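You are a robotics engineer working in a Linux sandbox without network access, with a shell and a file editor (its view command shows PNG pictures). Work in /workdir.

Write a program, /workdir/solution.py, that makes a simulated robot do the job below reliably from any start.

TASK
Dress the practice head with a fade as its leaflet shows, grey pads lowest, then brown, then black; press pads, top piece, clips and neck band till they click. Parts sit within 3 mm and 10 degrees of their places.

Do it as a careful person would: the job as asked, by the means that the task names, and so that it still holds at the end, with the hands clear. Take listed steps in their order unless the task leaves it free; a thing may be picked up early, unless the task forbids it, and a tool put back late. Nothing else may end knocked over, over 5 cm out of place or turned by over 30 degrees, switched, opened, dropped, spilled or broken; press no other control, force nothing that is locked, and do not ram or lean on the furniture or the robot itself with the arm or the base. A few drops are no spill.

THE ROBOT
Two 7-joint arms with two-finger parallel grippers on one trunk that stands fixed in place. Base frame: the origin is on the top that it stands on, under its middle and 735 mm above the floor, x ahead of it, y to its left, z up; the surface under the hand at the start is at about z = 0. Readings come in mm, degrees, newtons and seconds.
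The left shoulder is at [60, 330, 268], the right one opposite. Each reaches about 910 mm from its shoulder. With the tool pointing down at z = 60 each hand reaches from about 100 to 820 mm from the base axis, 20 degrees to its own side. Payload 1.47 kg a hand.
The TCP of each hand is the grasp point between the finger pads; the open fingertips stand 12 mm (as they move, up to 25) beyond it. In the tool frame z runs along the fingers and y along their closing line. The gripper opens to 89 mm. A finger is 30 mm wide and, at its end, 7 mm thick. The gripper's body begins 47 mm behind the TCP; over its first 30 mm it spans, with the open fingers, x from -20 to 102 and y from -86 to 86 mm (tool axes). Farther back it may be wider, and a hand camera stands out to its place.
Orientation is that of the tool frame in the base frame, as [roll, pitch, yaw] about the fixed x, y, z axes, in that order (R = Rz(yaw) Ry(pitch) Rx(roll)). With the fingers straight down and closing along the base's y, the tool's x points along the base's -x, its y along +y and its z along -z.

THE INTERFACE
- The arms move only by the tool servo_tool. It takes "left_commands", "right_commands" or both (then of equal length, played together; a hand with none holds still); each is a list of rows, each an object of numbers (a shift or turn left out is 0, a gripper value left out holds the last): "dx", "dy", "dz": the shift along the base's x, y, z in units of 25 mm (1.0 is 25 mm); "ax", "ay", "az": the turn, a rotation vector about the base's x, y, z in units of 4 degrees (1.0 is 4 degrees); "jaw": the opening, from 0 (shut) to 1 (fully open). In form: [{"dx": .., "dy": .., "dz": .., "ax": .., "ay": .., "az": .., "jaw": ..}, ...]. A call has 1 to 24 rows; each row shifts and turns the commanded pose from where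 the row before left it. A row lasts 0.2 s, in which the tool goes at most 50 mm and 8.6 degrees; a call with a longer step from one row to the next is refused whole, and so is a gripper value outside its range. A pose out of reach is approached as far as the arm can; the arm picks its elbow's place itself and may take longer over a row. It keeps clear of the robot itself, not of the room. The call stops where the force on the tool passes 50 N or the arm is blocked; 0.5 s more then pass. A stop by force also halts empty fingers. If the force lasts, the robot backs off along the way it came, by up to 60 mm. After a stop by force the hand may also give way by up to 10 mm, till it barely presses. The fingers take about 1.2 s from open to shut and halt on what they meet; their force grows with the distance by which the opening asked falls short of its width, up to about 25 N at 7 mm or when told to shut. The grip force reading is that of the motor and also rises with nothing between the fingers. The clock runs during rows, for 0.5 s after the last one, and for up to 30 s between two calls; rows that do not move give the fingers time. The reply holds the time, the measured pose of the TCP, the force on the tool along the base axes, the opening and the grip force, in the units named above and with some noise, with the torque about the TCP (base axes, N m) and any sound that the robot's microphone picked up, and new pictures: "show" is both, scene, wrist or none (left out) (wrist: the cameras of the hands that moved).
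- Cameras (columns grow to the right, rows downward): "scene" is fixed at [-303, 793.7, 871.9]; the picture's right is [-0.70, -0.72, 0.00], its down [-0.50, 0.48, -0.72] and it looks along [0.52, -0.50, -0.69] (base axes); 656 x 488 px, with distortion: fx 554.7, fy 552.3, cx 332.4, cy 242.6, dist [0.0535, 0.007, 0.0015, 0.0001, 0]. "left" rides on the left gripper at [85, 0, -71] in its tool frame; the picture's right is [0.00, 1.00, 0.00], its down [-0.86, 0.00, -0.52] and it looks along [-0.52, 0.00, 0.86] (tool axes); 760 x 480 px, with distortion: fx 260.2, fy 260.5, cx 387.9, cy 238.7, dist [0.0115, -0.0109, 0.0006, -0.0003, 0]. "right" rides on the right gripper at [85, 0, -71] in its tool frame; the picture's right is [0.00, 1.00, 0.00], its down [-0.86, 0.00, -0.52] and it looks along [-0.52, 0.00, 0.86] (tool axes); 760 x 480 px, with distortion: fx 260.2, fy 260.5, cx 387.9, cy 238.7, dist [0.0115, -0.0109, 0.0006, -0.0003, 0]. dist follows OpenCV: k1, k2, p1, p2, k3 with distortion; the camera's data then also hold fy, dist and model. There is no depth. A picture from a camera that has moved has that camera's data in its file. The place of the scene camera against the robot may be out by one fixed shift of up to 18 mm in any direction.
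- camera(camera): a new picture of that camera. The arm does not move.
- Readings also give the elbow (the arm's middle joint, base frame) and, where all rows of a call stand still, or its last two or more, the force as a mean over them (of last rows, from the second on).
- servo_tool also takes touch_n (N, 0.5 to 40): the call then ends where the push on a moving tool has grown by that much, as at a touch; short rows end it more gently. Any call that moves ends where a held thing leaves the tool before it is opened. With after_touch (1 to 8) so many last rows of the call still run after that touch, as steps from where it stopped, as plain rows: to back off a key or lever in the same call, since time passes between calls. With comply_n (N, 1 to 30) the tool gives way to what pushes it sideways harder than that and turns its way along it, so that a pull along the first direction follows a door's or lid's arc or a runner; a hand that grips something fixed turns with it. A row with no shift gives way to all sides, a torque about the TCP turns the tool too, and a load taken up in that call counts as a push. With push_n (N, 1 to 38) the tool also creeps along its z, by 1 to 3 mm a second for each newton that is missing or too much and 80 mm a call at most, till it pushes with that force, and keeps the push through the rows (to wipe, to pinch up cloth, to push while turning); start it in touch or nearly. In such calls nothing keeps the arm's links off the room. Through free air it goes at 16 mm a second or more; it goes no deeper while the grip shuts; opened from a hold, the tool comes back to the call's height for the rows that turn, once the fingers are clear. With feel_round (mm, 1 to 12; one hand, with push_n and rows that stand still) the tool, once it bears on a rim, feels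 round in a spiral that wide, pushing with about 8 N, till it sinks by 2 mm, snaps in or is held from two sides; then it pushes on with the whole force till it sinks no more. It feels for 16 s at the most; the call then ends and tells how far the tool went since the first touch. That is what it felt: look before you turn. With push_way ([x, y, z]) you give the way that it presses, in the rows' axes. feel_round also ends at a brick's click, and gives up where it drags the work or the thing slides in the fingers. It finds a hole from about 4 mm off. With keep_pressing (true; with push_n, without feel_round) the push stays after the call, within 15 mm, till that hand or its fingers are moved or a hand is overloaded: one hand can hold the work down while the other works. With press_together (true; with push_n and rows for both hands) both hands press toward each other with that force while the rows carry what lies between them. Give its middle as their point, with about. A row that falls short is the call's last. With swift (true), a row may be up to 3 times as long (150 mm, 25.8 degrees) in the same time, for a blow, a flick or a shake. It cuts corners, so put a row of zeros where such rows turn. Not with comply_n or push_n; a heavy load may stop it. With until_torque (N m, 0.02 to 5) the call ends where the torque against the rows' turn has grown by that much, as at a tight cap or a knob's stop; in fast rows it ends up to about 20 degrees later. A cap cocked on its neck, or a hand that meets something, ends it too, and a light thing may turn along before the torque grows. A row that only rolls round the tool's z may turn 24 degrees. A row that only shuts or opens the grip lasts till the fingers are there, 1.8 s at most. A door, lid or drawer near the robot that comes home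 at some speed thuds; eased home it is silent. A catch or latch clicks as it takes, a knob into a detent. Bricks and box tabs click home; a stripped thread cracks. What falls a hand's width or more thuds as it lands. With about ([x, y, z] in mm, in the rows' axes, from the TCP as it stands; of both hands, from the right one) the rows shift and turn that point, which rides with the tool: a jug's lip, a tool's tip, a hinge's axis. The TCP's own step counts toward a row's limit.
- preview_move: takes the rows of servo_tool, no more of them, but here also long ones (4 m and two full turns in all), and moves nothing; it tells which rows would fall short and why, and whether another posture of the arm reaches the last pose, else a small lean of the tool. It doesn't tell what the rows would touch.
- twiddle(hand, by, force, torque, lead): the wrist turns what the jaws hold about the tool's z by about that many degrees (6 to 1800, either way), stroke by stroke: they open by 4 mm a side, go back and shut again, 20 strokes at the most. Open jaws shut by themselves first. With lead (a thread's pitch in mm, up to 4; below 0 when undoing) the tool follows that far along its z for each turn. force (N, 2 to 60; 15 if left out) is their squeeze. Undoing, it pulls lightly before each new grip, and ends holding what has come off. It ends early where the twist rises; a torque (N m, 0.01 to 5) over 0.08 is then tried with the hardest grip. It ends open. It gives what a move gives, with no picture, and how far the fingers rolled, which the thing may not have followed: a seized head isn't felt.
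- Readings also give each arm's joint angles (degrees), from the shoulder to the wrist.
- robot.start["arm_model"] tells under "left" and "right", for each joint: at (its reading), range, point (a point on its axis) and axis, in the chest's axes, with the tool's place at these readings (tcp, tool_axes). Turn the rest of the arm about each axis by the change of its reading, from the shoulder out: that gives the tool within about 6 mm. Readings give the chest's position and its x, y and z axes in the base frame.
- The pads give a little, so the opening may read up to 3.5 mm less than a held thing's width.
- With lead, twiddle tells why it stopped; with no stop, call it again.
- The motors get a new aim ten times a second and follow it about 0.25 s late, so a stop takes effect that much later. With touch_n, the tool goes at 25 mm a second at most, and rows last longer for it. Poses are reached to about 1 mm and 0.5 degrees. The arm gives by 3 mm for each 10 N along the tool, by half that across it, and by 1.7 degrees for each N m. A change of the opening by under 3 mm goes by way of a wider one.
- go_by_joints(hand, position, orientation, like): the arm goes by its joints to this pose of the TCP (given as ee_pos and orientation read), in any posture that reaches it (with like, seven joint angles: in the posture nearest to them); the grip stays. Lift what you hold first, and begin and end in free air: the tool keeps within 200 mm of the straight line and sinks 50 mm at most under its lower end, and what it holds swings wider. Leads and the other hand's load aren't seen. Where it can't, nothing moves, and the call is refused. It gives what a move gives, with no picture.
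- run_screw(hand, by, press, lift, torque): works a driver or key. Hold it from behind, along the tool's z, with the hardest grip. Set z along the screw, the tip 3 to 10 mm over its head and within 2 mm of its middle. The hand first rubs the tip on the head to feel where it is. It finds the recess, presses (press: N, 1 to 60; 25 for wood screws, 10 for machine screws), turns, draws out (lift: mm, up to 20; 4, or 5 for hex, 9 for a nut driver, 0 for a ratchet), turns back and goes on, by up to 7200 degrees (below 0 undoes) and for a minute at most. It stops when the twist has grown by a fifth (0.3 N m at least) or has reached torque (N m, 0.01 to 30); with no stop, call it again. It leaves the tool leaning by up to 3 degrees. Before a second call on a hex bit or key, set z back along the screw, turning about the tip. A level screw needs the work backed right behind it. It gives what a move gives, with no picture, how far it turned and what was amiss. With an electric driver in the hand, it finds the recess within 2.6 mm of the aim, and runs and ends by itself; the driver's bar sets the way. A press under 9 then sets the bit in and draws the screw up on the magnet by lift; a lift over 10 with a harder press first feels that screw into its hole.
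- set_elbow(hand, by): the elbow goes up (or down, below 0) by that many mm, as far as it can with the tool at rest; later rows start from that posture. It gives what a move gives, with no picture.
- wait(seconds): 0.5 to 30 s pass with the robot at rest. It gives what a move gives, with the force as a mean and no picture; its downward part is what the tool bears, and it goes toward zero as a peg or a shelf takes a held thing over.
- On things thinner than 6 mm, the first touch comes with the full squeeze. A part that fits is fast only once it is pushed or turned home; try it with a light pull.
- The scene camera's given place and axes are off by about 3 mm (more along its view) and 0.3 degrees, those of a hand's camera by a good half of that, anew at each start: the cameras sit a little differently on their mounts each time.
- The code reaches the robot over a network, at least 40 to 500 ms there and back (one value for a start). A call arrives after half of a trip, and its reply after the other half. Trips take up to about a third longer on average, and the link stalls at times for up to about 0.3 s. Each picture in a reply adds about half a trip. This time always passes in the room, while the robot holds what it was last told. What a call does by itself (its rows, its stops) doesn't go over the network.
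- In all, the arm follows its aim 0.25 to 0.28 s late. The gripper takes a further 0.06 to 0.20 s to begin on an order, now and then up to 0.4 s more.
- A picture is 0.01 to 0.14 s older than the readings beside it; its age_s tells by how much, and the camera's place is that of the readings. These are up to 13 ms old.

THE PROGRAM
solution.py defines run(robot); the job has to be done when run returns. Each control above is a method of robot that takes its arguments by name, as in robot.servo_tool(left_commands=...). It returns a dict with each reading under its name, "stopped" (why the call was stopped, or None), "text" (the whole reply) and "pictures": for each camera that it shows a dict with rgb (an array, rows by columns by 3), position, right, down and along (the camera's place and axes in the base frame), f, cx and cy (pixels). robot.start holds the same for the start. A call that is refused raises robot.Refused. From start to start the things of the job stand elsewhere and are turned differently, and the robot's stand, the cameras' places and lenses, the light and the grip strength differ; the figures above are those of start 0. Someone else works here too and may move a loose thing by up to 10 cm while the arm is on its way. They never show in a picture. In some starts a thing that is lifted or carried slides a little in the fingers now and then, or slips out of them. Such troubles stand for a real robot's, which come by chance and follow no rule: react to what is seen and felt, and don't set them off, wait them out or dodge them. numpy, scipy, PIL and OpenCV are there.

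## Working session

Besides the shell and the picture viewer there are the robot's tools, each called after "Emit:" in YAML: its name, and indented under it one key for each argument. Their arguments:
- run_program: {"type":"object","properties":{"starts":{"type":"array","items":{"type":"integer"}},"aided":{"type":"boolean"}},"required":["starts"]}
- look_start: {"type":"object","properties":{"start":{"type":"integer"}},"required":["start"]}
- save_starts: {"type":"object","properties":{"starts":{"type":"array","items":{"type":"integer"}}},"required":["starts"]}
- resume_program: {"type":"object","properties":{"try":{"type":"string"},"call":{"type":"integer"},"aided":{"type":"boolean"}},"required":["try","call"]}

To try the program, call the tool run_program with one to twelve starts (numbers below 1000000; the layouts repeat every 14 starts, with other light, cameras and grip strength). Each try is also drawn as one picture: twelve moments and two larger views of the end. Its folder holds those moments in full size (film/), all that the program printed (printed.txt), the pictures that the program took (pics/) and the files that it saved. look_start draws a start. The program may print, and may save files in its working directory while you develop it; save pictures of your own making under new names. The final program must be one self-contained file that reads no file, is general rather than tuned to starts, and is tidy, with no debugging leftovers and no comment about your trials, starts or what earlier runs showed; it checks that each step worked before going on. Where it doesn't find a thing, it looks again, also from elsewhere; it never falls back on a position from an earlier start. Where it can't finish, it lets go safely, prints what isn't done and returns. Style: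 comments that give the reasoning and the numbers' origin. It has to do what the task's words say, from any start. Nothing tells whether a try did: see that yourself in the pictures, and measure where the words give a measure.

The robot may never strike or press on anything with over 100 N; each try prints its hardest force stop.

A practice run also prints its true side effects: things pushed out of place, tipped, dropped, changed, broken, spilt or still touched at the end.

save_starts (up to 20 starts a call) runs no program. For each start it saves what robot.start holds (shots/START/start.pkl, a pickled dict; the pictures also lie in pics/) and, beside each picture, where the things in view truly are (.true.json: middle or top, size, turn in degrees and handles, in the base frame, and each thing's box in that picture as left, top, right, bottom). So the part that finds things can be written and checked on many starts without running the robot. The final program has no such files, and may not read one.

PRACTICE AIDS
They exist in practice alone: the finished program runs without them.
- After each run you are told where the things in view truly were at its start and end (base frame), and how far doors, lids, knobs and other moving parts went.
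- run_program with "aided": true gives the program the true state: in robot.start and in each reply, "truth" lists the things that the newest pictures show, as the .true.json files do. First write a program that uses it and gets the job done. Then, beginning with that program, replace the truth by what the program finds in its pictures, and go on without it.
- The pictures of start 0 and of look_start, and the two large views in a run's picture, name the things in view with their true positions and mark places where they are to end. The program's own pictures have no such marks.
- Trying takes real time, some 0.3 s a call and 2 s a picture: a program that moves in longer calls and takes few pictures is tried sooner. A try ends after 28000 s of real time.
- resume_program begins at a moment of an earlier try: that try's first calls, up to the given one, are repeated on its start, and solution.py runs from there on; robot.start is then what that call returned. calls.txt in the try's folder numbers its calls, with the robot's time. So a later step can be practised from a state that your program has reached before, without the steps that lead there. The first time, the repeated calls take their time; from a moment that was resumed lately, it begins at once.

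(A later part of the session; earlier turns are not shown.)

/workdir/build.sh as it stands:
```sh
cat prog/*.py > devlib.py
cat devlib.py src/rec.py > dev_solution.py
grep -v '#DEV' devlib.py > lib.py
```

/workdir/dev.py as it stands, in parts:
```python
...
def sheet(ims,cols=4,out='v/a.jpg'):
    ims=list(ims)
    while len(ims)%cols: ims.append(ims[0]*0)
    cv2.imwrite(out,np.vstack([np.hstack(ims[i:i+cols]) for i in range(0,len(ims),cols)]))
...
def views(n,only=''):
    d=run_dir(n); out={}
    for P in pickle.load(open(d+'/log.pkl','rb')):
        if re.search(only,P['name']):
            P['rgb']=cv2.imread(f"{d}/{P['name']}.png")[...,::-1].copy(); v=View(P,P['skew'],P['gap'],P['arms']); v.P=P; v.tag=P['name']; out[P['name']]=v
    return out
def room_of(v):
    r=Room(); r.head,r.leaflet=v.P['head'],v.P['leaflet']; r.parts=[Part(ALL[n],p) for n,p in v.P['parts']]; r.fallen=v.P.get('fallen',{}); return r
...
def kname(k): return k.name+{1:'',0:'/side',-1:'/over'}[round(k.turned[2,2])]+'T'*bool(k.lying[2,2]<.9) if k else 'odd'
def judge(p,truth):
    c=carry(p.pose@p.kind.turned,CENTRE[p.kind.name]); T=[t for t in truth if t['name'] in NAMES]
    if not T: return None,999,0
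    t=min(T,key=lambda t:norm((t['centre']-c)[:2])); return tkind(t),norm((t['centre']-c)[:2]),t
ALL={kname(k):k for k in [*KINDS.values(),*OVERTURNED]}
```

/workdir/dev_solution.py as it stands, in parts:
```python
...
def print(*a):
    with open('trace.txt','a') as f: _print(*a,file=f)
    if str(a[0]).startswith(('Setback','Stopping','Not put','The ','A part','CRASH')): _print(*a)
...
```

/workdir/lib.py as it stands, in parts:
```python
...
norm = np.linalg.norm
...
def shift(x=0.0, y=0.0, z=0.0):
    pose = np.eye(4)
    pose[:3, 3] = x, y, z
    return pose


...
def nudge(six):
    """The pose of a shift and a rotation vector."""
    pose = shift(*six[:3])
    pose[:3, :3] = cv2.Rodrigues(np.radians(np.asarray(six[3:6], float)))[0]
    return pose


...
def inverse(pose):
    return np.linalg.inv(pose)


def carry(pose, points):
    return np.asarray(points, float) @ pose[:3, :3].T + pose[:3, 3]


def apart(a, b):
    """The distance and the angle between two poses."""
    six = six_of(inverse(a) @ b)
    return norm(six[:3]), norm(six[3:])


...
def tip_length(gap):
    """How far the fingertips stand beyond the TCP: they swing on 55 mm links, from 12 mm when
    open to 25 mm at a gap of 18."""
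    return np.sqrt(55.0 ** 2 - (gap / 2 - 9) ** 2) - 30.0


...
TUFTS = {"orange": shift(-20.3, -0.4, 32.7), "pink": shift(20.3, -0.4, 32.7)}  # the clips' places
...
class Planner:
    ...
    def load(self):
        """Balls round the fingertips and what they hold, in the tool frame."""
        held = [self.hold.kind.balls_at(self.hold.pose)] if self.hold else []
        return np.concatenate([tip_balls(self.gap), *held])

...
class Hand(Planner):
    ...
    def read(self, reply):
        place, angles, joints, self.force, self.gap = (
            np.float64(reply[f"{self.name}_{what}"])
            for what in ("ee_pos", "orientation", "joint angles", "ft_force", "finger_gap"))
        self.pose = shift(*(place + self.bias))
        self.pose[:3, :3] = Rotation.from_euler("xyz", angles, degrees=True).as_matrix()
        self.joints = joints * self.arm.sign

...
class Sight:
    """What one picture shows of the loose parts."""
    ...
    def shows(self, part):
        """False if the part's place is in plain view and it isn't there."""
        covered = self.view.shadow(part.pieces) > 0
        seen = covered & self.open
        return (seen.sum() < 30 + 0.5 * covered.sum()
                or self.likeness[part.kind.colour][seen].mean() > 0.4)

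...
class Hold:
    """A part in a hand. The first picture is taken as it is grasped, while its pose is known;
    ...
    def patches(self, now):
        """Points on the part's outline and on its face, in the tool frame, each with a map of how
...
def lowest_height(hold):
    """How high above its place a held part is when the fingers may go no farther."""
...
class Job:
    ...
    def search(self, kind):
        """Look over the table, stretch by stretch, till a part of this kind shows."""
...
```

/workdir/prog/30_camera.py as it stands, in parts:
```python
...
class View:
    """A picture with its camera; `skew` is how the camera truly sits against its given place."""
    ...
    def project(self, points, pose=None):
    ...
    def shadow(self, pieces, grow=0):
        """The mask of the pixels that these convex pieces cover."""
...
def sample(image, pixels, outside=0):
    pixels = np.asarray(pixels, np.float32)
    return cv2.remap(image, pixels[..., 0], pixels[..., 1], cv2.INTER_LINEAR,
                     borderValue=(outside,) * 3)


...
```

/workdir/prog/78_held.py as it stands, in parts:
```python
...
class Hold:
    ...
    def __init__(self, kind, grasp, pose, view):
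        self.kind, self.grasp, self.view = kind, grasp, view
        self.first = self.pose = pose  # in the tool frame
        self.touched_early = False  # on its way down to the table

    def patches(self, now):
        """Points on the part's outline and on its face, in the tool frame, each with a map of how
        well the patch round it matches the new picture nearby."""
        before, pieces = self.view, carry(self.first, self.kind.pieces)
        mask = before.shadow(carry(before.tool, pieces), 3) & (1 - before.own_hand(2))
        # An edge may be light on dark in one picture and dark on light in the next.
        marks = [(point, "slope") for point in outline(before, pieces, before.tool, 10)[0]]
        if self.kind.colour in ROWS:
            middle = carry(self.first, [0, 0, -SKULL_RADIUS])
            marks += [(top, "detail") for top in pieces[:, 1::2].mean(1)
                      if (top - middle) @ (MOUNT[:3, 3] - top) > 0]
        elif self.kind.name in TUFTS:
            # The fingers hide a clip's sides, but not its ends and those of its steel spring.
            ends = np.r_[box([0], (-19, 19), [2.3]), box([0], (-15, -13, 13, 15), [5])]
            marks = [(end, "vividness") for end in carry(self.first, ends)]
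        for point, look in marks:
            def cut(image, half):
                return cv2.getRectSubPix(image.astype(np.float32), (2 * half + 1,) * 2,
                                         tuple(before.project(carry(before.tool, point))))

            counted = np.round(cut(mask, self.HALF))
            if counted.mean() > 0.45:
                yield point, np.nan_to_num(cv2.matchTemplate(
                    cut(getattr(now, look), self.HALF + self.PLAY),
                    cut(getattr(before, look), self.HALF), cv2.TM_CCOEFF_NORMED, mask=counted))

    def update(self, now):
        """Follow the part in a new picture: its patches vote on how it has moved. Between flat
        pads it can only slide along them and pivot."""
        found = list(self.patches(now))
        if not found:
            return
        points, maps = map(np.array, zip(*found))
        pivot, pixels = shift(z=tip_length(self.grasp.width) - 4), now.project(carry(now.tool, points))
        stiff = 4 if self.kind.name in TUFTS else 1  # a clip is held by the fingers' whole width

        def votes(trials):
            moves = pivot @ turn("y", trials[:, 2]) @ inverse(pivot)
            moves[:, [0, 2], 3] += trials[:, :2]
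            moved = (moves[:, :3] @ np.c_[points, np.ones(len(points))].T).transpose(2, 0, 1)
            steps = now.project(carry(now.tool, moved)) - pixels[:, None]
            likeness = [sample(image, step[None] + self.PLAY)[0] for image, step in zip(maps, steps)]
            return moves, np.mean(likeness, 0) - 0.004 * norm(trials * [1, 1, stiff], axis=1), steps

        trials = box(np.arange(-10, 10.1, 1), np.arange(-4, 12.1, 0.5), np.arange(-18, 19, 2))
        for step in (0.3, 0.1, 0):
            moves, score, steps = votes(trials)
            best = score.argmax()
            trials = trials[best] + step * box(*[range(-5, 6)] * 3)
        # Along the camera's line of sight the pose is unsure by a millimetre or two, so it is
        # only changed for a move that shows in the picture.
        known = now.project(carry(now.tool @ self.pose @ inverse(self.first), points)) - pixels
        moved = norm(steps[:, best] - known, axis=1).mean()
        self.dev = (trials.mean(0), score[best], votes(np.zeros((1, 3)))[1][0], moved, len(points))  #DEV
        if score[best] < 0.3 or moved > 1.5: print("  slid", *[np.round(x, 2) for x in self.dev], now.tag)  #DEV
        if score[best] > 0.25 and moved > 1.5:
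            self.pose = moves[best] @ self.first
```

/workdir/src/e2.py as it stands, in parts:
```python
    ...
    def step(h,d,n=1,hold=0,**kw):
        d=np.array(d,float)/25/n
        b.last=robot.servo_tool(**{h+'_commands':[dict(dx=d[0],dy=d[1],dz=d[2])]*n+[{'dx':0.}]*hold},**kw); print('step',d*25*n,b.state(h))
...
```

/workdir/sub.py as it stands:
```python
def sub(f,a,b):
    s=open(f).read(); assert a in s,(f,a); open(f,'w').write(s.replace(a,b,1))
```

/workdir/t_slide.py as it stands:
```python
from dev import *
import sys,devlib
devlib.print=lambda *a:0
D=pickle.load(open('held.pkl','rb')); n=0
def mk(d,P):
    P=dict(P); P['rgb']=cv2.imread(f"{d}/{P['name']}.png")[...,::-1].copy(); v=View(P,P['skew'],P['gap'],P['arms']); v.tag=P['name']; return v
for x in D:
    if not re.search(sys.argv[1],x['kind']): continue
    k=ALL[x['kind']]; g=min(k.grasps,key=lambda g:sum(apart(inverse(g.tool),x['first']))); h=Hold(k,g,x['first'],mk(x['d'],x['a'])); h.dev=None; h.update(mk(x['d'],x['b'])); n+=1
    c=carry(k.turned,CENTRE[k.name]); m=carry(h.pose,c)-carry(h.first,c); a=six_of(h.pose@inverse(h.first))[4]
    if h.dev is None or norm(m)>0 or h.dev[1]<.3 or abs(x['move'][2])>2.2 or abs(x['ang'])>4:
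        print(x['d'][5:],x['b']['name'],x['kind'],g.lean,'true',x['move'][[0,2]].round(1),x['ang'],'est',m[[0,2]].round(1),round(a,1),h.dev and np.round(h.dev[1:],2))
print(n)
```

View /workdir/v/a.jpg

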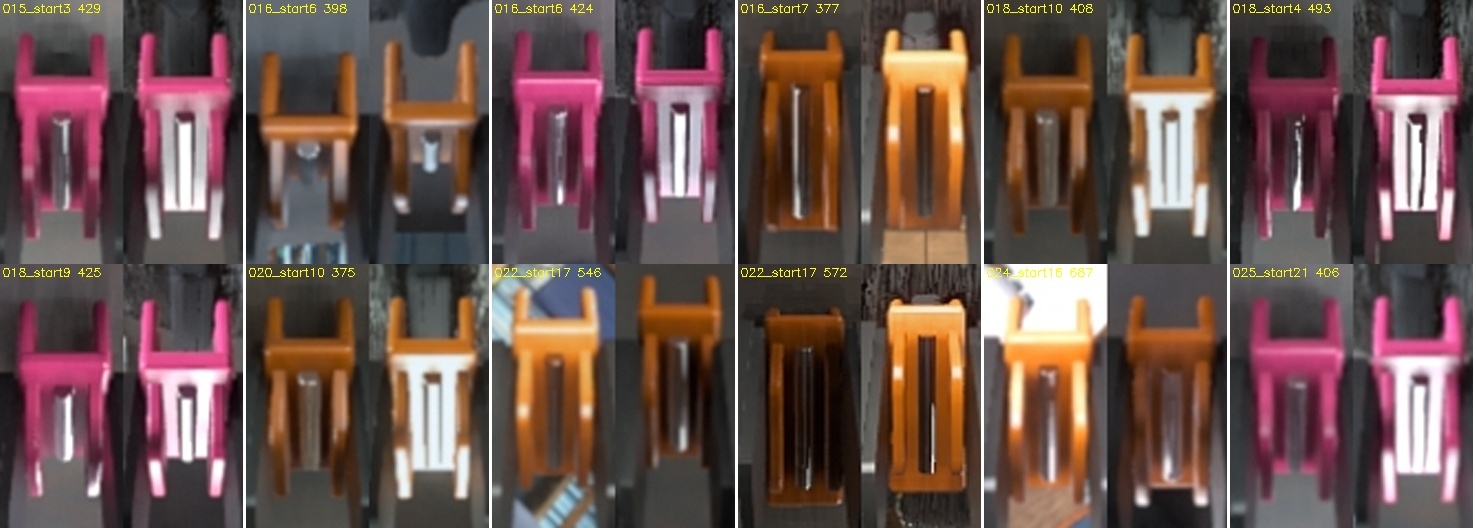

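```bash
cd /workdir && cp prog_025/30_camera.py prog/ && python3 - <<'E'
from sub import sub
F='prog/78_held.py'
sub(F,'''            marks = [(end, "vividness") for end''','''            marks += [(end, "slope") for end''')
sub(F,'''0.004 * norm(trials * [1, 1, stiff], axis=1)''','''norm(trials * doubt, axis=1)''')
sub(F,'''        stiff = 4 if self.kind.name in TUFTS else 1  # a clip is held by the fingers' whole width
''','''        # The smallest move that explains the picture is taken. A clip shows few patches, and it
        # hardly pivots, as it is held by the fingers' whole width.
        doubt = np.array([0.012, 0.012, 0.03] if self.kind.name in TUFTS else [0.004] * 3)
''')
E
sh build.sh; python3 t_slide.py 'orange|pink';  python3 t_slide.py 'grey|brown|black|top|band'
```

```text
016_start15 352_carry_to orange 12 true [-1.9  0.5] -0.5 est [0. 0.] -0.0 [ 0.29  0.28  0.45 14.  ]
016_start6 395_carry_to orange -36 true [0.7 3.2] 2.5 est [1.9 2.3] 0.5 [ 0.39  0.05  6.43 22.  ]
016_start6 398_set_on orange -36 true [1. 4.] 2.0 est [1.4 2.9] 0.4 [ 0.41  0.14  6.33 22.  ]
016_start6 421_carry_to pink -12 true [-2.7  2.3] 2.0 est [0. 0.] -0.0 [ 0.34  0.34  0.   19.  ]
016_start6 424_set_on pink -12 true [-3.   2.4] 2.0 est [0. 0.] -0.0 [ 0.35  0.32  0.95 19.  ]
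018_start9 425_set_on pink -24 true [1.3 1. ] 0.5 est [0. 0.] -0.0 [ 0.29  0.29  0.4  23.  ]
022_start17 546_put_down orange 0 true [1.2 6.8] -1.0 est [0. 0.] 0.0 [ 0.21  0.04  7.02 17.  ]
022_start17 569_carry_to orange 24 true [-0.9  2.3] -0.5 est [0.6 1.2] 0.2 [ 0.48  0.21  2.71 11.  ]
022_start17 572_set_on orange 24 true [-0.6  4.5] -2.5 est [1.9 2. ] 0.2 [ 0.46 -0.13  5.88 11.  ]
024_start16 687_put_down orange 0 true [0.1 0.3] 0.0 est [2.1 1.5] 0.0 [ 0.3   0.3   5.72 17.  ]
88
015_start11 119_set_on grey -36 true [ 0.7 -0.4] 0.0 est [0. 0.] 0.0 [ 0.27  0.27  0.47 57.  ]
015_start3 080_carry_to grey 12 true [ 1.1 -2.5] 1.5 est [-0.7 -0.8] -0.8 [ 0.34  0.16  2.31 51.  ]
015_start3 083_set_on grey 12 true [ 0.9 -1.6] 1.0 est [-0.7 -0.6] -0.4 [ 0.35  0.17  2.09 51.  ]
015_start3 114_put_down grey -36 true [-0.  -0.6] -1.5 est [-0.8 -0.6] 0.6 [ 0.28  0.01  2.34 67.  ]
015_start3 203_carry_to brown 0 true [-1.3 -1.7] 9.0 est [0. 0.] 0.0 [ 0.15  0.    3.45 54.  ]
015_start3 206_set_on brown 0 true [-1.  -1.5] 9.0 est [0. 0.] 0.0 [ 0.16  0.03  3.76 54.  ]
015_start3 334_carry_to black 0 true [-0.5 -1.2] 0.5 est [-0.9 -0.4] -0.4 [ 0.33  0.18  1.94 60.  ]
015_start3 337_set_on black 0 true [-0.5 -1.2] 0.0 est [-1.1 -0. ] -0.4 [ 0.33  0.18  1.71 60.  ]
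016_start15 397_carry_to band -12 true [ 0.4 -0. ] 0.5 est [-0.2  1.9] -2.5 [ 0.88  0.85  2.97 42.  ]
016_start4 202_carry_to brown -12 true [0.4 0.1] 4.5 est [0. 0.] -0.0 [ 0.43  0.43  0.   62.  ]
016_start5 147_carry_to brown 0 true [ 0.3 -0.4] 0.0 est [0. 0.] -0.0 [ 0.29  0.29  0.   52.  ]
016_start5 199_carry_to brown -12 true [ 0.4 -0.5] 0.0 est [0. 0.] 0.0 [ 0.24  0.24  0.   57.  ]
016_start5 202_set_on brown -12 true [0.6 0.4] -0.5 est [0. 0.] 0.0 [ 0.28  0.28  0.   57.  ]
016_start6 129_turn_over grey/over 0 true [1.9 2.2] -0.5 est [-0.1  2.2] -1.0 [ 0.69  0.11  3.09 21.  ]
016_start6 283_carry_to black 0 true [ 0.2 -2.9] -0.5 est [0. 0.] 0.0 [ 0.11 -0.06  4.09 60.  ]
016_start6 286_set_on black 0 true [ 0.5 -2.7] -0.5 est [0. 0.] 0.0 [ 0.14 -0.04  8.39 60.  ]
016_start7 165_carry_to brown 0 true [-0.   0.4] 1.5 est [0. 0.] 0.0 [ 0.27  0.27  0.   56.  ]
018_start13 418_carry_to band -12 true [0.1 1. ] 0.5 est [0.5 0.2] -4.3 [ 0.84  0.8   4.1  41.  ]
018_start13 420_carry_to band -12 true [0.4 1.2] 2.0 est [0.2 2.4] -2.6 [ 0.84  0.8   3.85 41.  ]
018_start4 363_carry_to black 0 true [-0.1 -0.4] -1.0 est [0. 0.] 0.0 [ 0.29  0.29  0.   62.  ]
018_start4 366_set_on black 0 true [-0.1 -0.9] -1.0 est [0. 0.] 0.0 [ 0.27  0.27  0.   62.  ]
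018_start4 412_carry_to black 0 true [0.7 0. ] 0.5 est [0. 0.] -0.0 [ 0.23  0.23  0.   61.  ]
018_start4 415_set_on black 0 true [-0.1 -0.3] 0.5 est [0. 0.] -0.0 [ 0.22  0.22  0.   61.  ]
018_start9 164_carry_to brown 0 true [-0.7 -0.3] -0.5 est [0. 0.] 0.0 [ 0.29  0.29  0.   54.  ]
018_start9 167_set_on brown 0 true [ 0.2 -0.7] -0.5 est [0. 0.] 0.0 [ 0.29  0.29  0.   54.  ]
020_start12 216_carry_to brown 0 true [ 1.6 -0. ] 0.0 est [0. 0.] 0.0 [ 0.22  0.2   0.48 55.  ]
020_start12 219_set_on brown 0 true [ 1.3 -0.7] 0.0 est [0. 0.] 0.0 [ 0.27  0.26  0.49 55.  ]
021_start3 109_put_down grey 50 true [0.5 1.5] 1.5 est [0. 0.] -0.0 [ 0.23  0.09  3.75 56.  ]
021_start3 134_carry_to grey 0 true [-0.1 -2.3] 0.0 est [-0.7 -0.6] -0.3 [ 0.32  0.11  2.07 48.  ]
021_start3 137_set_on grey 0 true [-0.1 -2.6] -0.5 est [-0.7 -0.6] -0.4 [ 0.38  0.17  2.07 48.  ]
021_start6 041_carry_to grey -24 true [-0.7  0.2] 2.0 est [ 0.2 -2.1] -0.4 [ 0.29  0.17  2.66 46.  ]
021_start6 044_set_on grey -24 true [-1.3  0.2] 1.5 est [ 0.2 -1.3] 1.0 [ 0.31  0.18  1.69 46.  ]
022_start17 264_carry_to black 0 true [-0.9 -1.7] 0.5 est [0. 0.] 0.0 [ 0.19  0.05  4.3  60.  ]
022_start17 267_set_on black 0 true [-0.1 -2. ] -0.5 est [0. 0.] 0.0 [ 0.21  0.06  4.58 60.  ]
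022_start17 466_set_on top 12 true [ 0.4 -0.2] -0.5 est [0. 0.] 0.0 [  0.3   0.3   0.  105. ]
022_start19 057_carry_to grey 0 true [-1.1 -1.5] -2.5 est [-0.7 -0.6] -0.4 [ 0.34  0.13  2.05 48.  ]
022_start19 060_set_on grey 0 true [-0.7 -0.8] -2.5 est [-0.2 -1. ] -0.1 [ 0.32  0.15  1.87 48.  ]
022_start19 201_carry_to brown -12 true [-0.5  0.7] 0.0 est [0. 0.] 0.0 [ 0.27  0.27  0.   52.  ]
022_start19 255_carry_to brown 0 true [-0.1 -0.4] 0.5 est [0. 0.] -0.0 [ 0.22  0.22  0.   53.  ]
023_start16 400_put_down grey 36 true [ 0.7 -0.7] -4.5 est [0. 0.] -0.0 [ 0.55  0.47  0.78 54.  ]
023_start22 273_put_down top 0 true [-1.2  1.1] -0.5 est [0. 0.] 0.0 [  0.26   0.2    0.8  100.  ]
024_start20 115_put_down band/side -12 true [0.8 1.8] -5.0 est [-0.2  1.8] -3.9 [ 0.65  0.23  5.65 87.  ]
024_start20 197_turn_over band/side -12 true [0.6 0.1] 3.5 est [ 3.9 -2.4] -0.7 [ 0.28  0.25  4.56 44.  ]
024_start20 251_turn_over band/over 0 true [-1.2  0.6] -7.0 est [0. 0.] -0.0 [ 0.56  0.56  0.41 78.  ]
024_start20 262_put_down band 0 true [-1.   3.3] -7.0 est [-2.5 10.5] 2.7 [ 0.64  0.51  5.32 36.  ]
024_start20 330_turn_over band/side 0 true [0.3 0.8] -7.0 est [0. 0.] 0.0 [ 0.26  0.19  1.48 42.  ]
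024_start20 345_put_down band/side 0 true [-0.3  2.5] -3.0 est [ 1.4 -0.7] 3.8 [ 0.39  0.35  1.9  42.  ]
024_start20 372_turn_over band/side 0 true [-0.1  4.6] 8.0 est [0.2 4.3] 7.2 [ 0.48  0.28  6.04 39.  ]
024_start20 383_put_down band 0 true [-0.2  0.3] -1.0 est [-0.9  4. ] 0.2 [ 0.76  0.61  2.43 36.  ]
024_start20 542_put_down top 0 true [-0.9 -0.3] -6.5 est [0. 0.] 0.0 [  0.33   0.33   0.   101.  ]
025_start23 078_carry_to grey 0 true [ 0.3 -2.6] 0.0 est [0. 0.] 0.0 [ 0.2   0.06  1.84 48.  ]
025_start23 081_set_on grey 0 true [ 0.  -2.6] 0.0 est [0. 0.] 0.0 [ 0.21  0.08  2.38 48.  ]
025_start23 227_put_down brown -24 true [-0.2 -2.1] -4.0 est [0. 0.] -0.0 [ 0.2   0.03  4.65 54.  ]
025_start23 345_put_down black -24 true [-1.3 -1.5] -5.0 est [-0.8  1.4] 4.5 [ 0.25  0.01  3.29 50.  ]
025_start25 045_carry_to grey -12 true [ 0.  -2.3] -3.0 est [0. 0.] -0.0 [ 0.18  0.09  4.51 47.  ]
025_start25 048_set_on grey -12 true [-0.4 -1.9] -4.0 est [0. 0.] -0.0 [ 0.22  0.14  1.36 47.  ]
025_start25 083_carry_to grey -36 true [ 0.  -1.6] 0.5 est [0. 0.] 0.0 [ 0.18  0.01  3.17 56.  ]
025_start25 086_set_on grey -36 true [-0.9 -1. ] 0.5 est [0. 0.] 0.0 [ 0.21  0.01  3.29 56.  ]
025_start25 139_carry_to grey -24 true [-2.  -1.3] 3.0 est [0. 0.] 0.0 [ 0.16  0.05  2.03 48.  ]
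025_start25 142_set_on grey -24 true [-2.  -0.8] 3.0 est [0. 0.] 0.0 [ 0.21  0.05  2.03 48.  ]
025_start25 229_carry_to brown -12 true [-0.4 -0.7] -2.0 est [0. 0.] -0.0 [ 0.24  0.18  0.97 59.  ]
025_start25 232_set_on brown -12 true [-1.2 -0.2] -2.0 est [0. 0.] -0.0 [ 0.24  0.18  0.97 59.  ]
025_start25 304_put_down black -24 true [-0.9 -2.2] -7.5 est [0. 0.] -0.0 [ 0.16  0.04  2.51 61.  ]
025_start25 309_put_down black -24 true [-0.8 -2.3] -7.5 est [0. 0.] -0.0 [ 0.16  0.08  2.7  61.  ]
567
```

```bash
cd /workdir && cat > /tmp/t6.py <<'E'
import sys; sys.path.insert(0,'/workdir')
from dev import *
D=pickle.load(open('held.pkl','rb'))
def mk(d,P):
    P=dict(P); P['rgb']=cv2.imread(f"{d}/{P['name']}.png")[...,::-1].copy(); v=View(P,P['skew'],P['gap'],P['arms']); v.tag=P['name']; return v
want=['015_start3 203','015_start3 114','016_start6 283','016_start6 286','022_start17 267','025_start23 081','025_start23 227','025_start23 345','025_start25 048','025_start25 086','025_start25 142','025_start25 304','018_start4 415','016_start5 199']
rng=np.random.default_rng(0); ims=[]
for x in D:
    if x['d'][5:]+' '+x['b']['name'][:3] not in want: continue
    k=ALL[x['kind']]; g=min(k.grasps,key=lambda g:sum(apart(inverse(g.tool),x['first']))); a=mk(x['d'],x['a']); h=Hold(k,g,x['first'],a); now=mk(x['d'],x['b'])
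    points,maps=map(np.array,zip(*h.patches(now))); pixels=now.project(carry(now.tool,points)); piv=np.array([0,0,tip_length(g.width)-4])
    def votes(T):
        moved=(Rotation.from_rotvec(T[:,3:],degrees=True).as_matrix()@(points-piv).T).transpose(2,0,1)+piv+T[:,:3]
        steps=now.project(carry(now.tool,moved))-pixels[:,None]
        return np.mean([sample(m,s[None]+32)[0] for m,s in zip(maps,steps)],0)-.004*norm(T,axis=1)
    S=np.array([3,.7,3,3,6,3.]); T=rng.normal(0,1,(20000,6))*S
    for f in(.3,.2,.12,.07,.04,.02):
        s=votes(T); top=T[np.argsort(-s)[:40]]; T=np.r_[top,(top[:,None]+rng.normal(0,1,(40,100,6))*S*f).reshape(-1,6)]
    print(x['d'][5:],now.tag,x['kind'],g.lean,'true',x['move'].round(1),x['ang'],'est',top[0].round(1),s.max().round(2),votes(np.zeros((1,6))).round(2),a.gap,now.gap)
    c=a.project(carry(a.tool@x['first'],[0,0,5])).astype(int); sl=np.s_[c[1]-70:c[1]+70,c[0]-70:c[0]+70]
    im=cv2.resize((255*(np.hstack([u.rgb[...,::-1][sl] for u in(a,now)])/255)**.7).astype(np.uint8),None,fx=1.7,fy=1.7,interpolation=cv2.INTER_CUBIC); cv2.putText(im,x['d'][5:]+' '+now.tag[:3],(2,12),0,.4,(0,255,255),1); im[:,-3:]=255; ims.append(im)
sheet([ims[i] for i in(1,3,6,8,10,11)],3)
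E
python3 /tmp/t6.py
```

```text
015_start3 114_put_down grey -36 true [-0.   0.4 -0.6] -1.5 est [-0.9  0.  -0.6 -0.   0.2 -0. ] 0.28 [0.01] 55.8 55.8
015_start3 203_carry_to brown 0 true [-1.3  2.4 -1.7] 9.0 est [ 3.1  0.1 -2.2 -3.5 -4.   0.3] 0.19 [0.] 46.6 46.3
016_start5 199_carry_to brown -12 true [ 0.4  1.  -0.5] 0.0 est [-0.  -0.   0.1  0.2  0.1  0. ] 0.24 [0.24] 46.8 46.8
016_start6 283_carry_to black 0 true [ 0.2 -1.5 -2.9] -0.5 est [-0.6 -0.5 -1.7  3.  -0.3 -0.5] 0.3 [-0.06] 48.4 47.8
016_start6 286_set_on black 0 true [ 0.5 -1.1 -2.7] -0.5 est [-0.6 -0.6 -1.7  2.9 -0.3 -0.5] 0.34 [-0.04] 48.4 47.8
018_start4 415_set_on black 0 true [-0.1 -0.6 -0.3] 0.5 est [ 0.  0. -0.  0.  0.  0.] 0.22 [0.22] 48.3 48.3
022_start17 267_set_on black 0 true [-0.1  0.2 -2. ] -0.5 est [-0.6  0.4 -0.9 -2.  -0.4  0.8] 0.31 [0.06] 48.5 48.5
025_start23 081_set_on grey 0 true [ 0.  -1.3 -2.6] 0.0 est [ 0.2  0.4 -1.9 -4.3  0.   0. ] 0.47 [0.08] 42.9 42.9
025_start23 227_put_down brown -24 true [-0.2 -0.2 -2.1] -4.0 est [-0.1 -0.1 -2.1 -3.2 -0.9  1.1] 0.37 [0.03] 46.5 46.1
025_start23 345_put_down black -24 true [-1.3  0.8 -1.5] -5.0 est [-0.1  0.6 -2.  -4.2 -0.2  0.9] 0.45 [0.01] 48.2 48.2
025_start25 048_set_on grey -12 true [-0.4 -0.6 -1.9] -4.0 est [ 0.   0.2 -2.  -3.9 -0.1  1.1] 0.51 [0.14] 42.7 42.7
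025_start25 086_set_on grey -36 true [-0.9  0.1 -1. ] 0.5 est [-0.6 -0.1 -1.1 -2.  -0.7  1.6] 0.37 [0.01] 42.9 42.9
025_start25 142_set_on grey -24 true [-2.   0.4 -0.8] 3.0 est [-0.4  0.  -1.3 -2.8  0.   1.6] 0.42 [0.05] 42.9 42.9
025_start25 304_put_down black -24 true [-0.9 -1.3 -2.2] -7.5 est [-0.7  0.1 -2.5  4.3 -0.3 -2.3] 0.39 [0.04] 48.4 47.8
```

View /workdir/v/a.jpg

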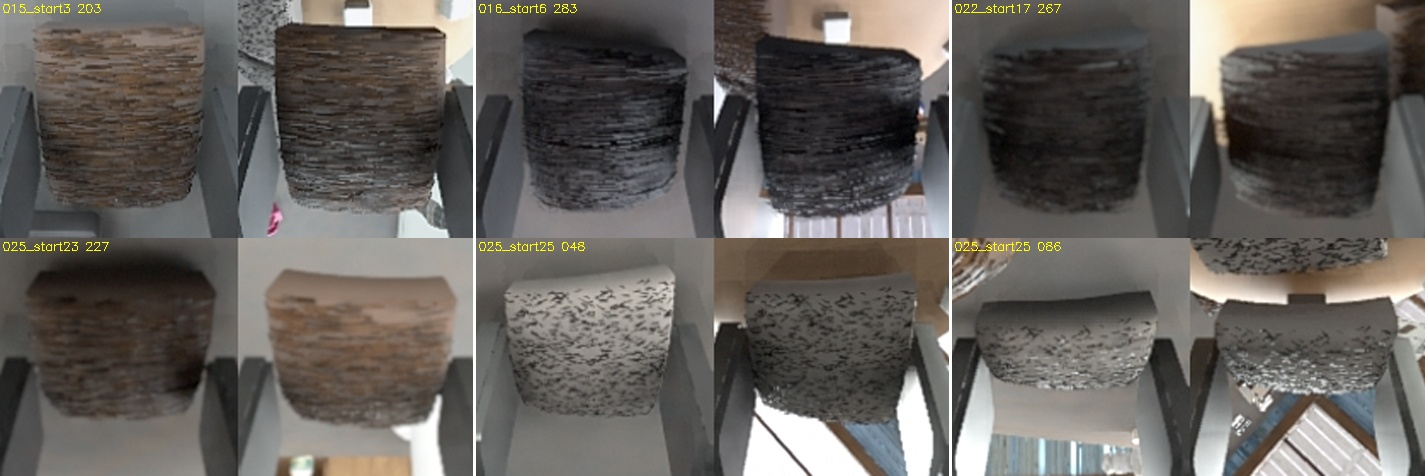

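```bash
cd /workdir && python3 - <<'E'
from sub import sub
F='prog/78_held.py'
s=open(F).read(); a=s.index('    def update(')
s=s[:a]+'''    def update(self, now):
        """Follow the part in a new picture: its patches vote on how it has moved."""
        found = list(self.patches(now))
        if not found:
            return
        points, maps = map(np.array, zip(*found))
        pixels = now.project(carry(now.tool, points))
        pivot = np.array([0, 0, tip_length(self.grasp.width) - 4])
        # Between the fingers a part can slide and pivot, and a pad also rolls on its sloping
        # sides. The smallest move that explains the picture is taken; the more so for a clip,
        # which shows few patches and is held by the fingers' whole width.
        spread = np.array([4, 0.7, 4.5, 3, 7, 2.5])
        doubt = 0.012 * np.array([1, 3, 1, 3, 3, 3]) if self.kind.name in TUFTS else 0.004

        def votes(slides):
            turns = Rotation.from_rotvec(slides[:, 3:], degrees=True).as_matrix()
            moved = (turns @ (points - pivot).T).transpose(2, 0, 1) + pivot + slides[:, :3]
            steps = now.project(carry(now.tool, moved)) - pixels[:, None] + self.PLAY
            likeness = [sample(image, step[None])[0] for image, step in zip(maps, steps)]
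            return np.mean(likeness, 0) - norm(slides * doubt, axis=1)

        random, best = np.random.default_rng(0), np.tile(self.slide, (40, 1))
        for reach in (1, 1, 1, 0.5, 0.3, 0.2, 0.12, 0.07, 0.04, 0.02):
            slides = np.r_[best, np.repeat(best, 100, 0) + random.normal(0, reach * spread, (4000, 6))]
            best = slides[np.argsort(-votes(slides))[:40]]
        # Along the camera's line of sight the pose is unsure by a millimetre or two, so it is
        # only changed for a move that clearly shows.
        new, old = votes(np.array([best[0], self.slide]))
        self.dev = (best[0], new, old, len(points))  #DEV
        if old < 0.2 or new > old + 0.06: print("  slid", *[np.round(x, 2) for x in self.dev], now.tag)  #DEV
        if new > max(old + 0.06, 0.2):
            self.slide = best[0]
            self.pose = shift(*pivot) @ nudge(self.slide) @ shift(*-pivot) @ self.first
'''
open(F,'w').write(s)
sub(F,'''        self.touched_early''','''        self.slide = np.zeros(6)  # from the one to the other
        self.touched_early''')
s=open('t_slide.py').read()
s=s.replace("h.dev[1]<.3 or abs(x['move'][2])>2.2 or abs(x['ang'])>4","h.dev[2]<.2 or abs(x['move'][2])>2.2").replace("round(a,1),h.dev and np.round(h.dev[1:],2))","h.slide[3:].round(1),h.dev and np.round(h.dev[1:3],2),'low %.1f'%lowest_height(h) if 'put' not in x['b']['name'] else '')").replace("    if not re.search","    if 'carry' in x['b']['name']: continue\n    if not re.search")
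open('t_slide.py','w').write(s)
E
sh build.sh; time python3 t_slide.py '.'
```

```text
015_start3 083_set_on grey 12 true [ 0.9 -1.6] 1.0 est [ 0.5 -1.9] [3.7 0.6 0.7] [0.53 0.17] low 2.0
015_start3 114_put_down grey -36 true [-0.  -0.6] -1.5 est [-2.2 -2.3] [-0.3 -6.7 -0.2] [0.27 0.01] 
015_start3 206_set_on brown 0 true [-1.  -1.5] 9.0 est [0. 0.] [0. 0. 0.] [0.2  0.03] low 1.0
015_start3 337_set_on black 0 true [-0.5 -1.2] 0.0 est [-0.3 -0.7] [ 1.5 -0.3 -0.4] [0.4  0.18] low 2.6
016_start15 355_set_on orange 12 true [-2.   0.7] -0.5 est [ 0. -0.] [-0.2  0.1 -0.1] [0.39 0.32] low -3.0
016_start5 340_set_on orange -12 true [-1.1  0.4] 0.0 est [ 0.6 -0.2] [0.1 0.1 0.1] [0.54 0.42] low -3.0
016_start6 129_turn_over grey/over 0 true [1.9 2.2] -0.5 est [0.2 1.8] [ 0.8 -0.  -0.6] [0.77 0.11] low 4.5
016_start6 286_set_on black 0 true [ 0.5 -2.7] -0.5 est [-0.6 -1.7] [ 2.9 -0.2 -0.6] [ 0.34 -0.04] low 3.9
016_start6 398_set_on orange -36 true [1. 4.] 2.0 est [1.4 2.9] [ 0.2  0.4 -0.6] [0.43 0.14] low -3.0
016_start6 424_set_on pink -12 true [-3.   2.4] 2.0 est [0.2 0.6] [ 0.1  0.2 -0.7] [0.44 0.32] low -3.0
018_start4 493_set_on pink -12 true [-0.3  1.1] 0.5 est [ 0. -0.] [ 0.3 -0.  -0.7] [0.48 0.41] low -3.0
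018_start8 391_set_on orange -12 true [-0.2  0.2] 0.5 est [0.5 0. ] [ 0.1  0.1 -0.1] [0.53 0.43] low -3.0
018_start9 425_set_on pink -24 true [1.3 1. ] 0.5 est [ 0.3 -0.3] [ 0.1 -0.2 -0.2] [0.39 0.29] low -3.0
020_start10 300_put_down black -12 true [-0.9 -0.3] 4.0 est [-0.2  0. ] [-0.2 -2.7  0.3] [0.39 0.24] 
020_start10 420_set_on band 0 true [-0.3 -0. ] -1.0 est [-0.3 -0.5] [-0.2 -0.1 -0.2] [0.87 0.81] low -3.0
020_start12 102_put_down grey -36 true [ 1. -0.] -0.5 est [0.4 0.2] [-0.1  0.2 -0.2] [0.37 0.27] 
021_start3 109_put_down grey 50 true [0.5 1.5] 1.5 est [0.2 1.9] [-2.8  0.3  0.5] [0.53 0.09] 
021_start3 137_set_on grey 0 true [-0.1 -2.6] -0.5 est [-0.1 -1.4] [-3.2  0.   0.2] [0.62 0.17] low 1.1
021_start6 044_set_on grey -24 true [-1.3  0.2] 1.5 est [ 0.3 -1.6] [ 2.9  0.3 -1.4] [0.49 0.18] low 1.2
021_start6 322_put_down brown/over 0 true [-0.  -0.4] 0.0 est [0.4 0.2] [-0.   0.1  0. ] [0.9  0.84] 
022_start17 267_set_on black 0 true [-0.1 -2. ] -0.5 est [-0.6 -0.9] [-2.2 -0.4  0.6] [0.31 0.06] low 3.5
022_start17 546_put_down orange 0 true [1.2 6.8] -1.0 est [0.7 4.5] [ 0.2 -0.1 -0.5] [0.27 0.04] 
022_start17 572_set_on orange 24 true [-0.6  4.5] -2.5 est [1.7 2.4] [ 0.2  0.3 -0.7] [ 0.47 -0.13] low -3.0
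022_start19 060_set_on grey 0 true [-0.7 -0.8] -2.5 est [ 0.3 -1.4] [-3.  -0.   0.1] [0.47 0.15] low 1.6
022_start19 119_put_down grey -24 true [ 0.1 -0.3] -3.0 est [ 0.2 -0.7] [-0.  -1.7  1. ] [0.5  0.32] 
023_start16 400_put_down grey 36 true [ 0.7 -0.7] -4.5 est [-0.6 -0.1] [-1.2 -3.9 -0.7] [0.56 0.47] 
023_start22 273_put_down top 0 true [-1.2  1.1] -0.5 est [-1.4  1. ] [ 2.6 -1.7  0.5] [0.34 0.2 ] 
024_start18 278_turn_over band/side 0 true [ 0.4 -0.2] -0.5 est [-0.2 -0.1] [ 0.  -0.1 -0.4] [0.75 0.68] low -3.0
024_start20 115_put_down band/side -12 true [0.8 1.8] -5.0 est [-0.6  2.4] [ 0.1 -3.4  1.9] [0.67 0.23] 
024_start20 197_turn_over band/side -12 true [0.6 0.1] 3.5 est [ 5.5 -3.2] [ 1.1 -1.2  2.2] [0.33 0.25] low -3.0
024_start20 262_put_down band 0 true [-1.   3.3] -7.0 est [-2.6 10.7] [1.4 2.6 1.1] [0.66 0.51] 
024_start20 330_turn_over band/side 0 true [0.3 0.8] -7.0 est [  7.1 -11.3] [-2.2 -7.8 -0.1] [0.3  0.19] low -3.0
024_start20 345_put_down band/side 0 true [-0.3  2.5] -3.0 est [0.2 1.6] [ 1.6  1.7 -0.2] [0.46 0.35] 
024_start20 372_turn_over band/side 0 true [-0.1  4.6] 8.0 est [0.6 4.4] [-0.4  7.6  0.4] [0.5  0.28] low -3.0
024_start20 383_put_down band 0 true [-0.2  0.3] -1.0 est [-1.  4.] [-0.3  0.6 -0.1] [0.81 0.61] 
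025_start21 386_set_on orange 12 true [1.  0.4] 0.0 est [ 1.4 -1.1] [ 0.2  0.  -0.4] [0.51 0.38] low -3.0
025_start21 406_set_on pink -12 true [-0.2  0.3] -0.5 est [ 0.2 -0.2] [ 0.3 -0.1 -0.6] [0.5  0.39] low -3.0
025_start21 440_set_on band 12 true [ 0.5 -0.1] 0.0 est [0.4 0.5] [-0.   0.2 -0.1] [0.9  0.83] low -3.0
025_start23 081_set_on grey 0 true [ 0.  -2.6] 0.0 est [ 0.1 -1.8] [-4.1 -0.1  0.1] [0.47 0.08] low 2.0
025_start23 227_put_down brown -24 true [-0.2 -2.1] -4.0 est [-0.1 -2.1] [-3.1 -0.8  0.9] [0.37 0.03] 
025_start23 345_put_down black -24 true [-1.3 -1.5] -5.0 est [-0.2 -1.9] [-4.  -0.2  1. ] [0.45 0.01] 
025_start25 048_set_on grey -12 true [-0.4 -1.9] -4.0 est [-0.1 -1.9] [-3.8 -0.1  1.1] [0.51 0.14] low 1.9
025_start25 086_set_on grey -36 true [-0.9 -1. ] 0.5 est [-0.6 -1.1] [-2.  -0.5  1.6] [0.37 0.01] low 0.7
025_start25 142_set_on grey -24 true [-2.  -0.8] 3.0 est [-0.4 -1.4] [-2.7 -0.   1.6] [0.42 0.05] low 1.8
025_start25 232_set_on brown -12 true [-1.2 -0.2] -2.0 est [0. 0.] [0. 0. 0.] [0.24 0.18] low -3.0
025_start25 304_put_down black -24 true [-0.9 -2.2] -7.5 est [-0.7 -2.6] [ 4.2 -0.3 -2.3] [0.39 0.04] 
025_start25 309_put_down black -24 true [-0.8 -2.3] -7.5 est [-0.6 -3.1] [ 4.6  0.7 -2.6] [0.32 0.08] 
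025_start27 050_set_on grey -36 true [0.2 0.5] 0.5 est [0.4 0.2] [0.  0.2 0. ] [0.52 0.44] low -3.0
388
real	2m22.324s
user	2m14.537s
sys	0m7.769s
```

```bash
cd /workdir && cat > t_mount.py <<'E'
import glob,re,sys,collections
C=collections.Counter()
for f in sorted(sum((glob.glob('runs/%s/trace.txt'%a) for a in sys.argv[1:]),[])):
    T=re.split(r'\n(?=(?:grey|brown|black|top|orange|pink|band)\S* (?:left|right))',open(f).read())
    for t in T:
        if 'release' in t or 'feel' in t:
            k=t.split()[0]; pre=t.split('release')[0]; P=re.findall(r'push (\S+) (\S+)N',pre); C[k,'home' in t,'feel' in t]+=1
            z=re.search(r'release p=\[(.*?)\]',t); z=z and list(map(float,z.group(1).split())); post=re.findall(r'push (\S+) (\S+)N',t.split('release')[-1])
            if 'feel' in t or not z or z[2]>2.6 or max(abs(z[0]),abs(z[1]))>2.2 or ('home' in t and k not in('brown','black')) or len(post)>4: print(f[5:-10],k,z,'feel'*('feel' in t),' '.join('%s/%s'%p for p in P),'|',' '.join('%s/%s'%p for p in post))
print(sorted(C.items()))
E
python3 t_mount.py '01[5-9]*' '02*'
```

```text
015_start3 grey [-1.1, -0.4, -0.2]  3.1/1.5 2.9/4.7 2.8/7.1 2.8/7.2 2.8/9.3 2.7/13.2 | 5.4/1.8
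016_start6 pink [-0.5, -0.9, 2.8]  5.8/0.4 | 
016_start7 brown [-0.5, 0.3, 2.7]  1.1/1.0 -0.1/1.5 | 6.3/0.6
018_start8 black [-0.2, -0.3, 2.7]  0.5/-1.1 | 7.6/1.0
021_start3 grey [0.8, -0.3, -0.7]  7.7/1.7 7.5/3.3 7.0/5.7 4.0/1.9 3.5/1.1 2.5/1.8 2.4/4.2 2.3/8.0 2.2/6.6 | 5.7/2.4
022_start17 orange [0.3, 1.1, 3.1]  6.1/-0.4 | 
022_start19 grey [0.3, -0.6, -0.2]  3.4/-0.3 3.2/1.3 2.7/6.0 | 5.6/2.1
022_start19 black [-0.1, -0.5, 2.7]  0.7/0.6 | 8.6/-0.6
025_start23 grey [0.6, -0.3, -1.3]  2.5/0.2 2.4/3.9 2.2/6.7 1.9/9.6 | 5.4/1.8
025_start25 grey [-0.3, -1.5, -1.3]  6.8/0.1 6.7/1.9 6.6/3.8 6.3/8.7 2.0/1.6 1.9/2.1 1.9/5.3 1.7/7.9 1.7/9.2 1.6/10.7 | 4.8/1.4
025_start25 grey [0.9, -0.9, -1.0]  6.2/-0.5 5.6/0.4 3.7/0.2 2.9/0.1 2.0/5.0 | 5.8/0.9
025_start25 grey [0.1, -0.6, -1.0]  4.5/0.0 4.4/2.1 3.3/1.8 2.0/6.6 2.0/6.7 2.0/10.3 | 5.9/0.8
025_start27 orange [-0.8, -2.5, 3.7]  7.2/0.0 7.1/2.3 6.9/4.7 7.0/6.2 6.8/7.5 6.9/8.2 6.8/10.5 | -0.5/-0.4
[(('band', False, False), 14), (('black', True, False), 57), (('brown', False, False), 12), (('brown', True, False), 55), (('grey', False, False), 70), (('grey', True, False), 7), (('orange', False, False), 16), (('orange', True, False), 1), (('pink', False, False), 16), (('top', False, False), 17)]
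```

```bash
cd /workdir && cat > t_shows.py <<'E'
from dev import *
import sys
R=[]
for run in sys.argv[1:]:
  for v in list(views(run,'measure|scan').values())[:20]:
    room=room_of(v); S=Sight(v,room); anyl=np.minimum(sum(S.likeness.values()),1)
    for p in room.parts:
        c=v.shadow(p.pieces)>0; seen=c&S.open
        if seen.sum()<30+.5*c.sum(): continue
        k,d,t=judge(p,v.P['truth']); true=k is p.kind and d<15; own=S.likeness[p.kind.colour][seen].mean(); w=p.place-v.place
        if (true and own<.5) or not true: print(run,v.tag,kname(p.kind),true,'d %.0f own %.2f any %.2f dist %.0f steep %.2f'%(d,own,anyl[seen].mean(),norm(w),-w[2]/norm(w)))
E
python3 t_shows.py 25.25 25.21 25.23 25.27 20.10 18.4 18.8
```

```text
25.25 071_measure black True d 9 own 0.04 any 0.05 dist 251 steep 0.67
25.25 293_measure top True d 2 own 0.15 any 0.69 dist 345 steep 0.50
25.25 343_measure black False d 59 own 0.45 any 0.50 dist 201 steep 0.99
25.21 199_measure black True d 1 own 0.37 any 0.38 dist 248 steep 0.79
25.21 366_measure orange False d 57 own 0.00 any 0.00 dist 198 steep 0.92
25.23 024_measure brown True d 2 own 0.41 any 0.91 dist 382 steep 0.51
25.23 040_measure grey False d 87 own 0.00 any 0.00 dist 173 steep 0.81
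25.23 353_measure orange True d 2 own 0.25 any 0.73 dist 284 steep 0.69
25.27 058_measure brown True d 2 own 0.40 any 0.53 dist 378 steep 0.52
25.27 082_measure top True d 1 own 0.39 any 0.40 dist 362 steep 0.50
25.27 082_measure black True d 3 own 0.35 any 0.72 dist 284 steep 0.68
25.27 121_measure brown False d 79 own 0.00 any 0.00 dist 203 steep 0.92
20.10 312_measure top True d 2 own 0.38 any 0.42 dist 358 steep 0.52
18.4 088_measure band True d 1 own 0.49 any 0.60 dist 329 steep 0.53
18.4 120_measure grey False d 74 own 0.00 any 0.00 dist 201 steep 0.99
18.8 091_measure black True d 1 own 0.33 any 0.72 dist 335 steep 0.58
18.8 160_measure brown True d 3 own 0.29 any 0.64 dist 352 steep 0.56
18.8 170_measure brown False d 88 own 0.00 any 0.00 dist 201 steep 0.99
```

```bash
cd /workdir && grep -B4 -A3 "Setback" runs/025_start21/trace.txt | cut -c1-160; echo; grep -B5 -A3 "Setback: the fingers\|Setback: the brown" runs/025_start23/trace.txt runs/025_start27/trace.txt | cut -c27-190
```

```text
    push 3.1 -1.0N fast 2 [-0.6 -0.1] [-1.7  3.1]
    release p=[-0.1 -0.   0.1] F=[ 1.8  2.8 -1.2] gap=42.8
grey right direct w 43 lean -36 cost 22 merit -76 [348.7 -34.1   7.6] t 171.3 call 72
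  seen grey [353.2 -35.9   7.6] 142 ov 0.78 fit 0.46 lead 0.04 moved 5 1 ERR [-4.4  0.1] 1 081_measure
Setback: the grey pad didn't show clearly where it was expected.
grey right direct w 43 lean -36 cost 22 merit -76 [353.2 -35.9   7.6] t 190.8 call 81
  seen grey [351.6 -35.1   7.6] 142 ov 0.78 fit 0.43 lead 0.00 moved 2 1 ERR [-2.5  0.4] 1 084_measure
Setback: the grey pad didn't show clearly where it was expected.
grey right direct w 43 lean -36 cost 22 merit -76 [351.6 -35.1   7.6] t 197.1 call 84
  seen grey [349.4 -33.1   7.6] 141 ov 0.89 fit 0.76 lead 0.38 moved 3 1 ERR [0.5 0.2] 0 087_measure
grey right direct w 43 lean -36 cost 22 merit -67 [349.4 -33.1   7.6] t 204.6 call 87
--
orange right direct w 17 lean 12 cost 7 merit -28 [ 216.4 -498.7   14.3] t 722.2 call 349
  seen orange [ 218.  -498.3   14.3] 139 ov 0.70 fit 0.96 lead 1.00 moved 2 0 ERR [-0.2  0.3] -180 354_measure
orange right direct w 17 lean -12 cost 7 merit -20 [ 218.  -498.3   14.3] t 731.8 call 354
  confirm [0.0, 0.0, 0.0, 0.0] 361_pick_up
Setback: the orange clip is no longer where it was.
orange right direct w 17 lean -12 cost 7 merit -28 [ 218.  -498.3   14.3] t 750.4 call 363
  seen orange [ 177.1 -457.6   14.3] 152 ov 0.88 fit 0.89 lead 1.00 moved 58 13 ERR [1. 0.] -180 366_measure
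orange right direct w 17 lean 12 cost 7 merit -29 [ 177.1 -457.6   14.3] t 755.1 call 366

-grey left direct w 43 lean 24 cost 14 merit -41 [366.7 363.2   7.6] t 38.4 call 21
-  seen grey [368.5 364.8   7.6] -36 ov 0.88 fit 0.83 lead 0.23 moved 2 1 ERR [-0.1  0.7] -0 024_measure
-grey left direct w 43 lean 24 cost 14 merit -33 [368.5 364.8   7.6] t 62.9 call 24
-  gap 0.0 43
-  short 1.2730419646209808e-13 gap 0.0
:Setback: the fingers didn't get hold of the grey pad.
-grey right direct w 43 lean 36 cost 22 merit -42 [222.9 391.9   7.6] t 79.2 call 32
-  seen grey [222.4 391.4   7.6] -33 ov 0.90 fit 0.55 lead 0.10 moved 1 1 ERR [-1.5 -0.8] -1 040_measure
-grey right direct w 43 lean 36 cost 22 merit -33 [222.4 391.4   7.6] t 94.3 call 40

-brown left direct w 47 lean 0 cost 0 merit -30 [ 372.3 -306.8    9.9] t 208.1 call 101
-  seen brown [ 372.3 -308.4    9.9] 146 ov 0.89 fit 0.50 lead 1.00 moved 2 1 ERR [ 0.9 -0.1] -0 110_measure
-brown left direct w 47 lean 0 cost 0 merit -22 [ 372.3 -308.4    9.9] t 225.0 call 110
-  gap 0.0 47
-  short 0.0 gap 0.0
:Setback: the fingers didn't get hold of the brown pad.
-brown left direct w 47 lean 12 cost 7 merit -31 [ 372.3 -308.4    9.9] t 240.6 call 118
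:Setback: the brown pad didn't show clearly where it was expected.
-brown left direct w 47 lean 0 cost 0 merit -32 [ 293.8 -322.7    9.9] t 245.3 call 121
-  seen brown [ 293.7 -322.9    9.9] 145 ov 0.91 fit 0.55 lead 1.00 moved 0 0 ERR [1.1 0.7] -1 124_measure
-brown left direct w 47 lean 0 cost 0 merit -24 [ 293.7 -322.9    9.9] t 251.6 call 124
```

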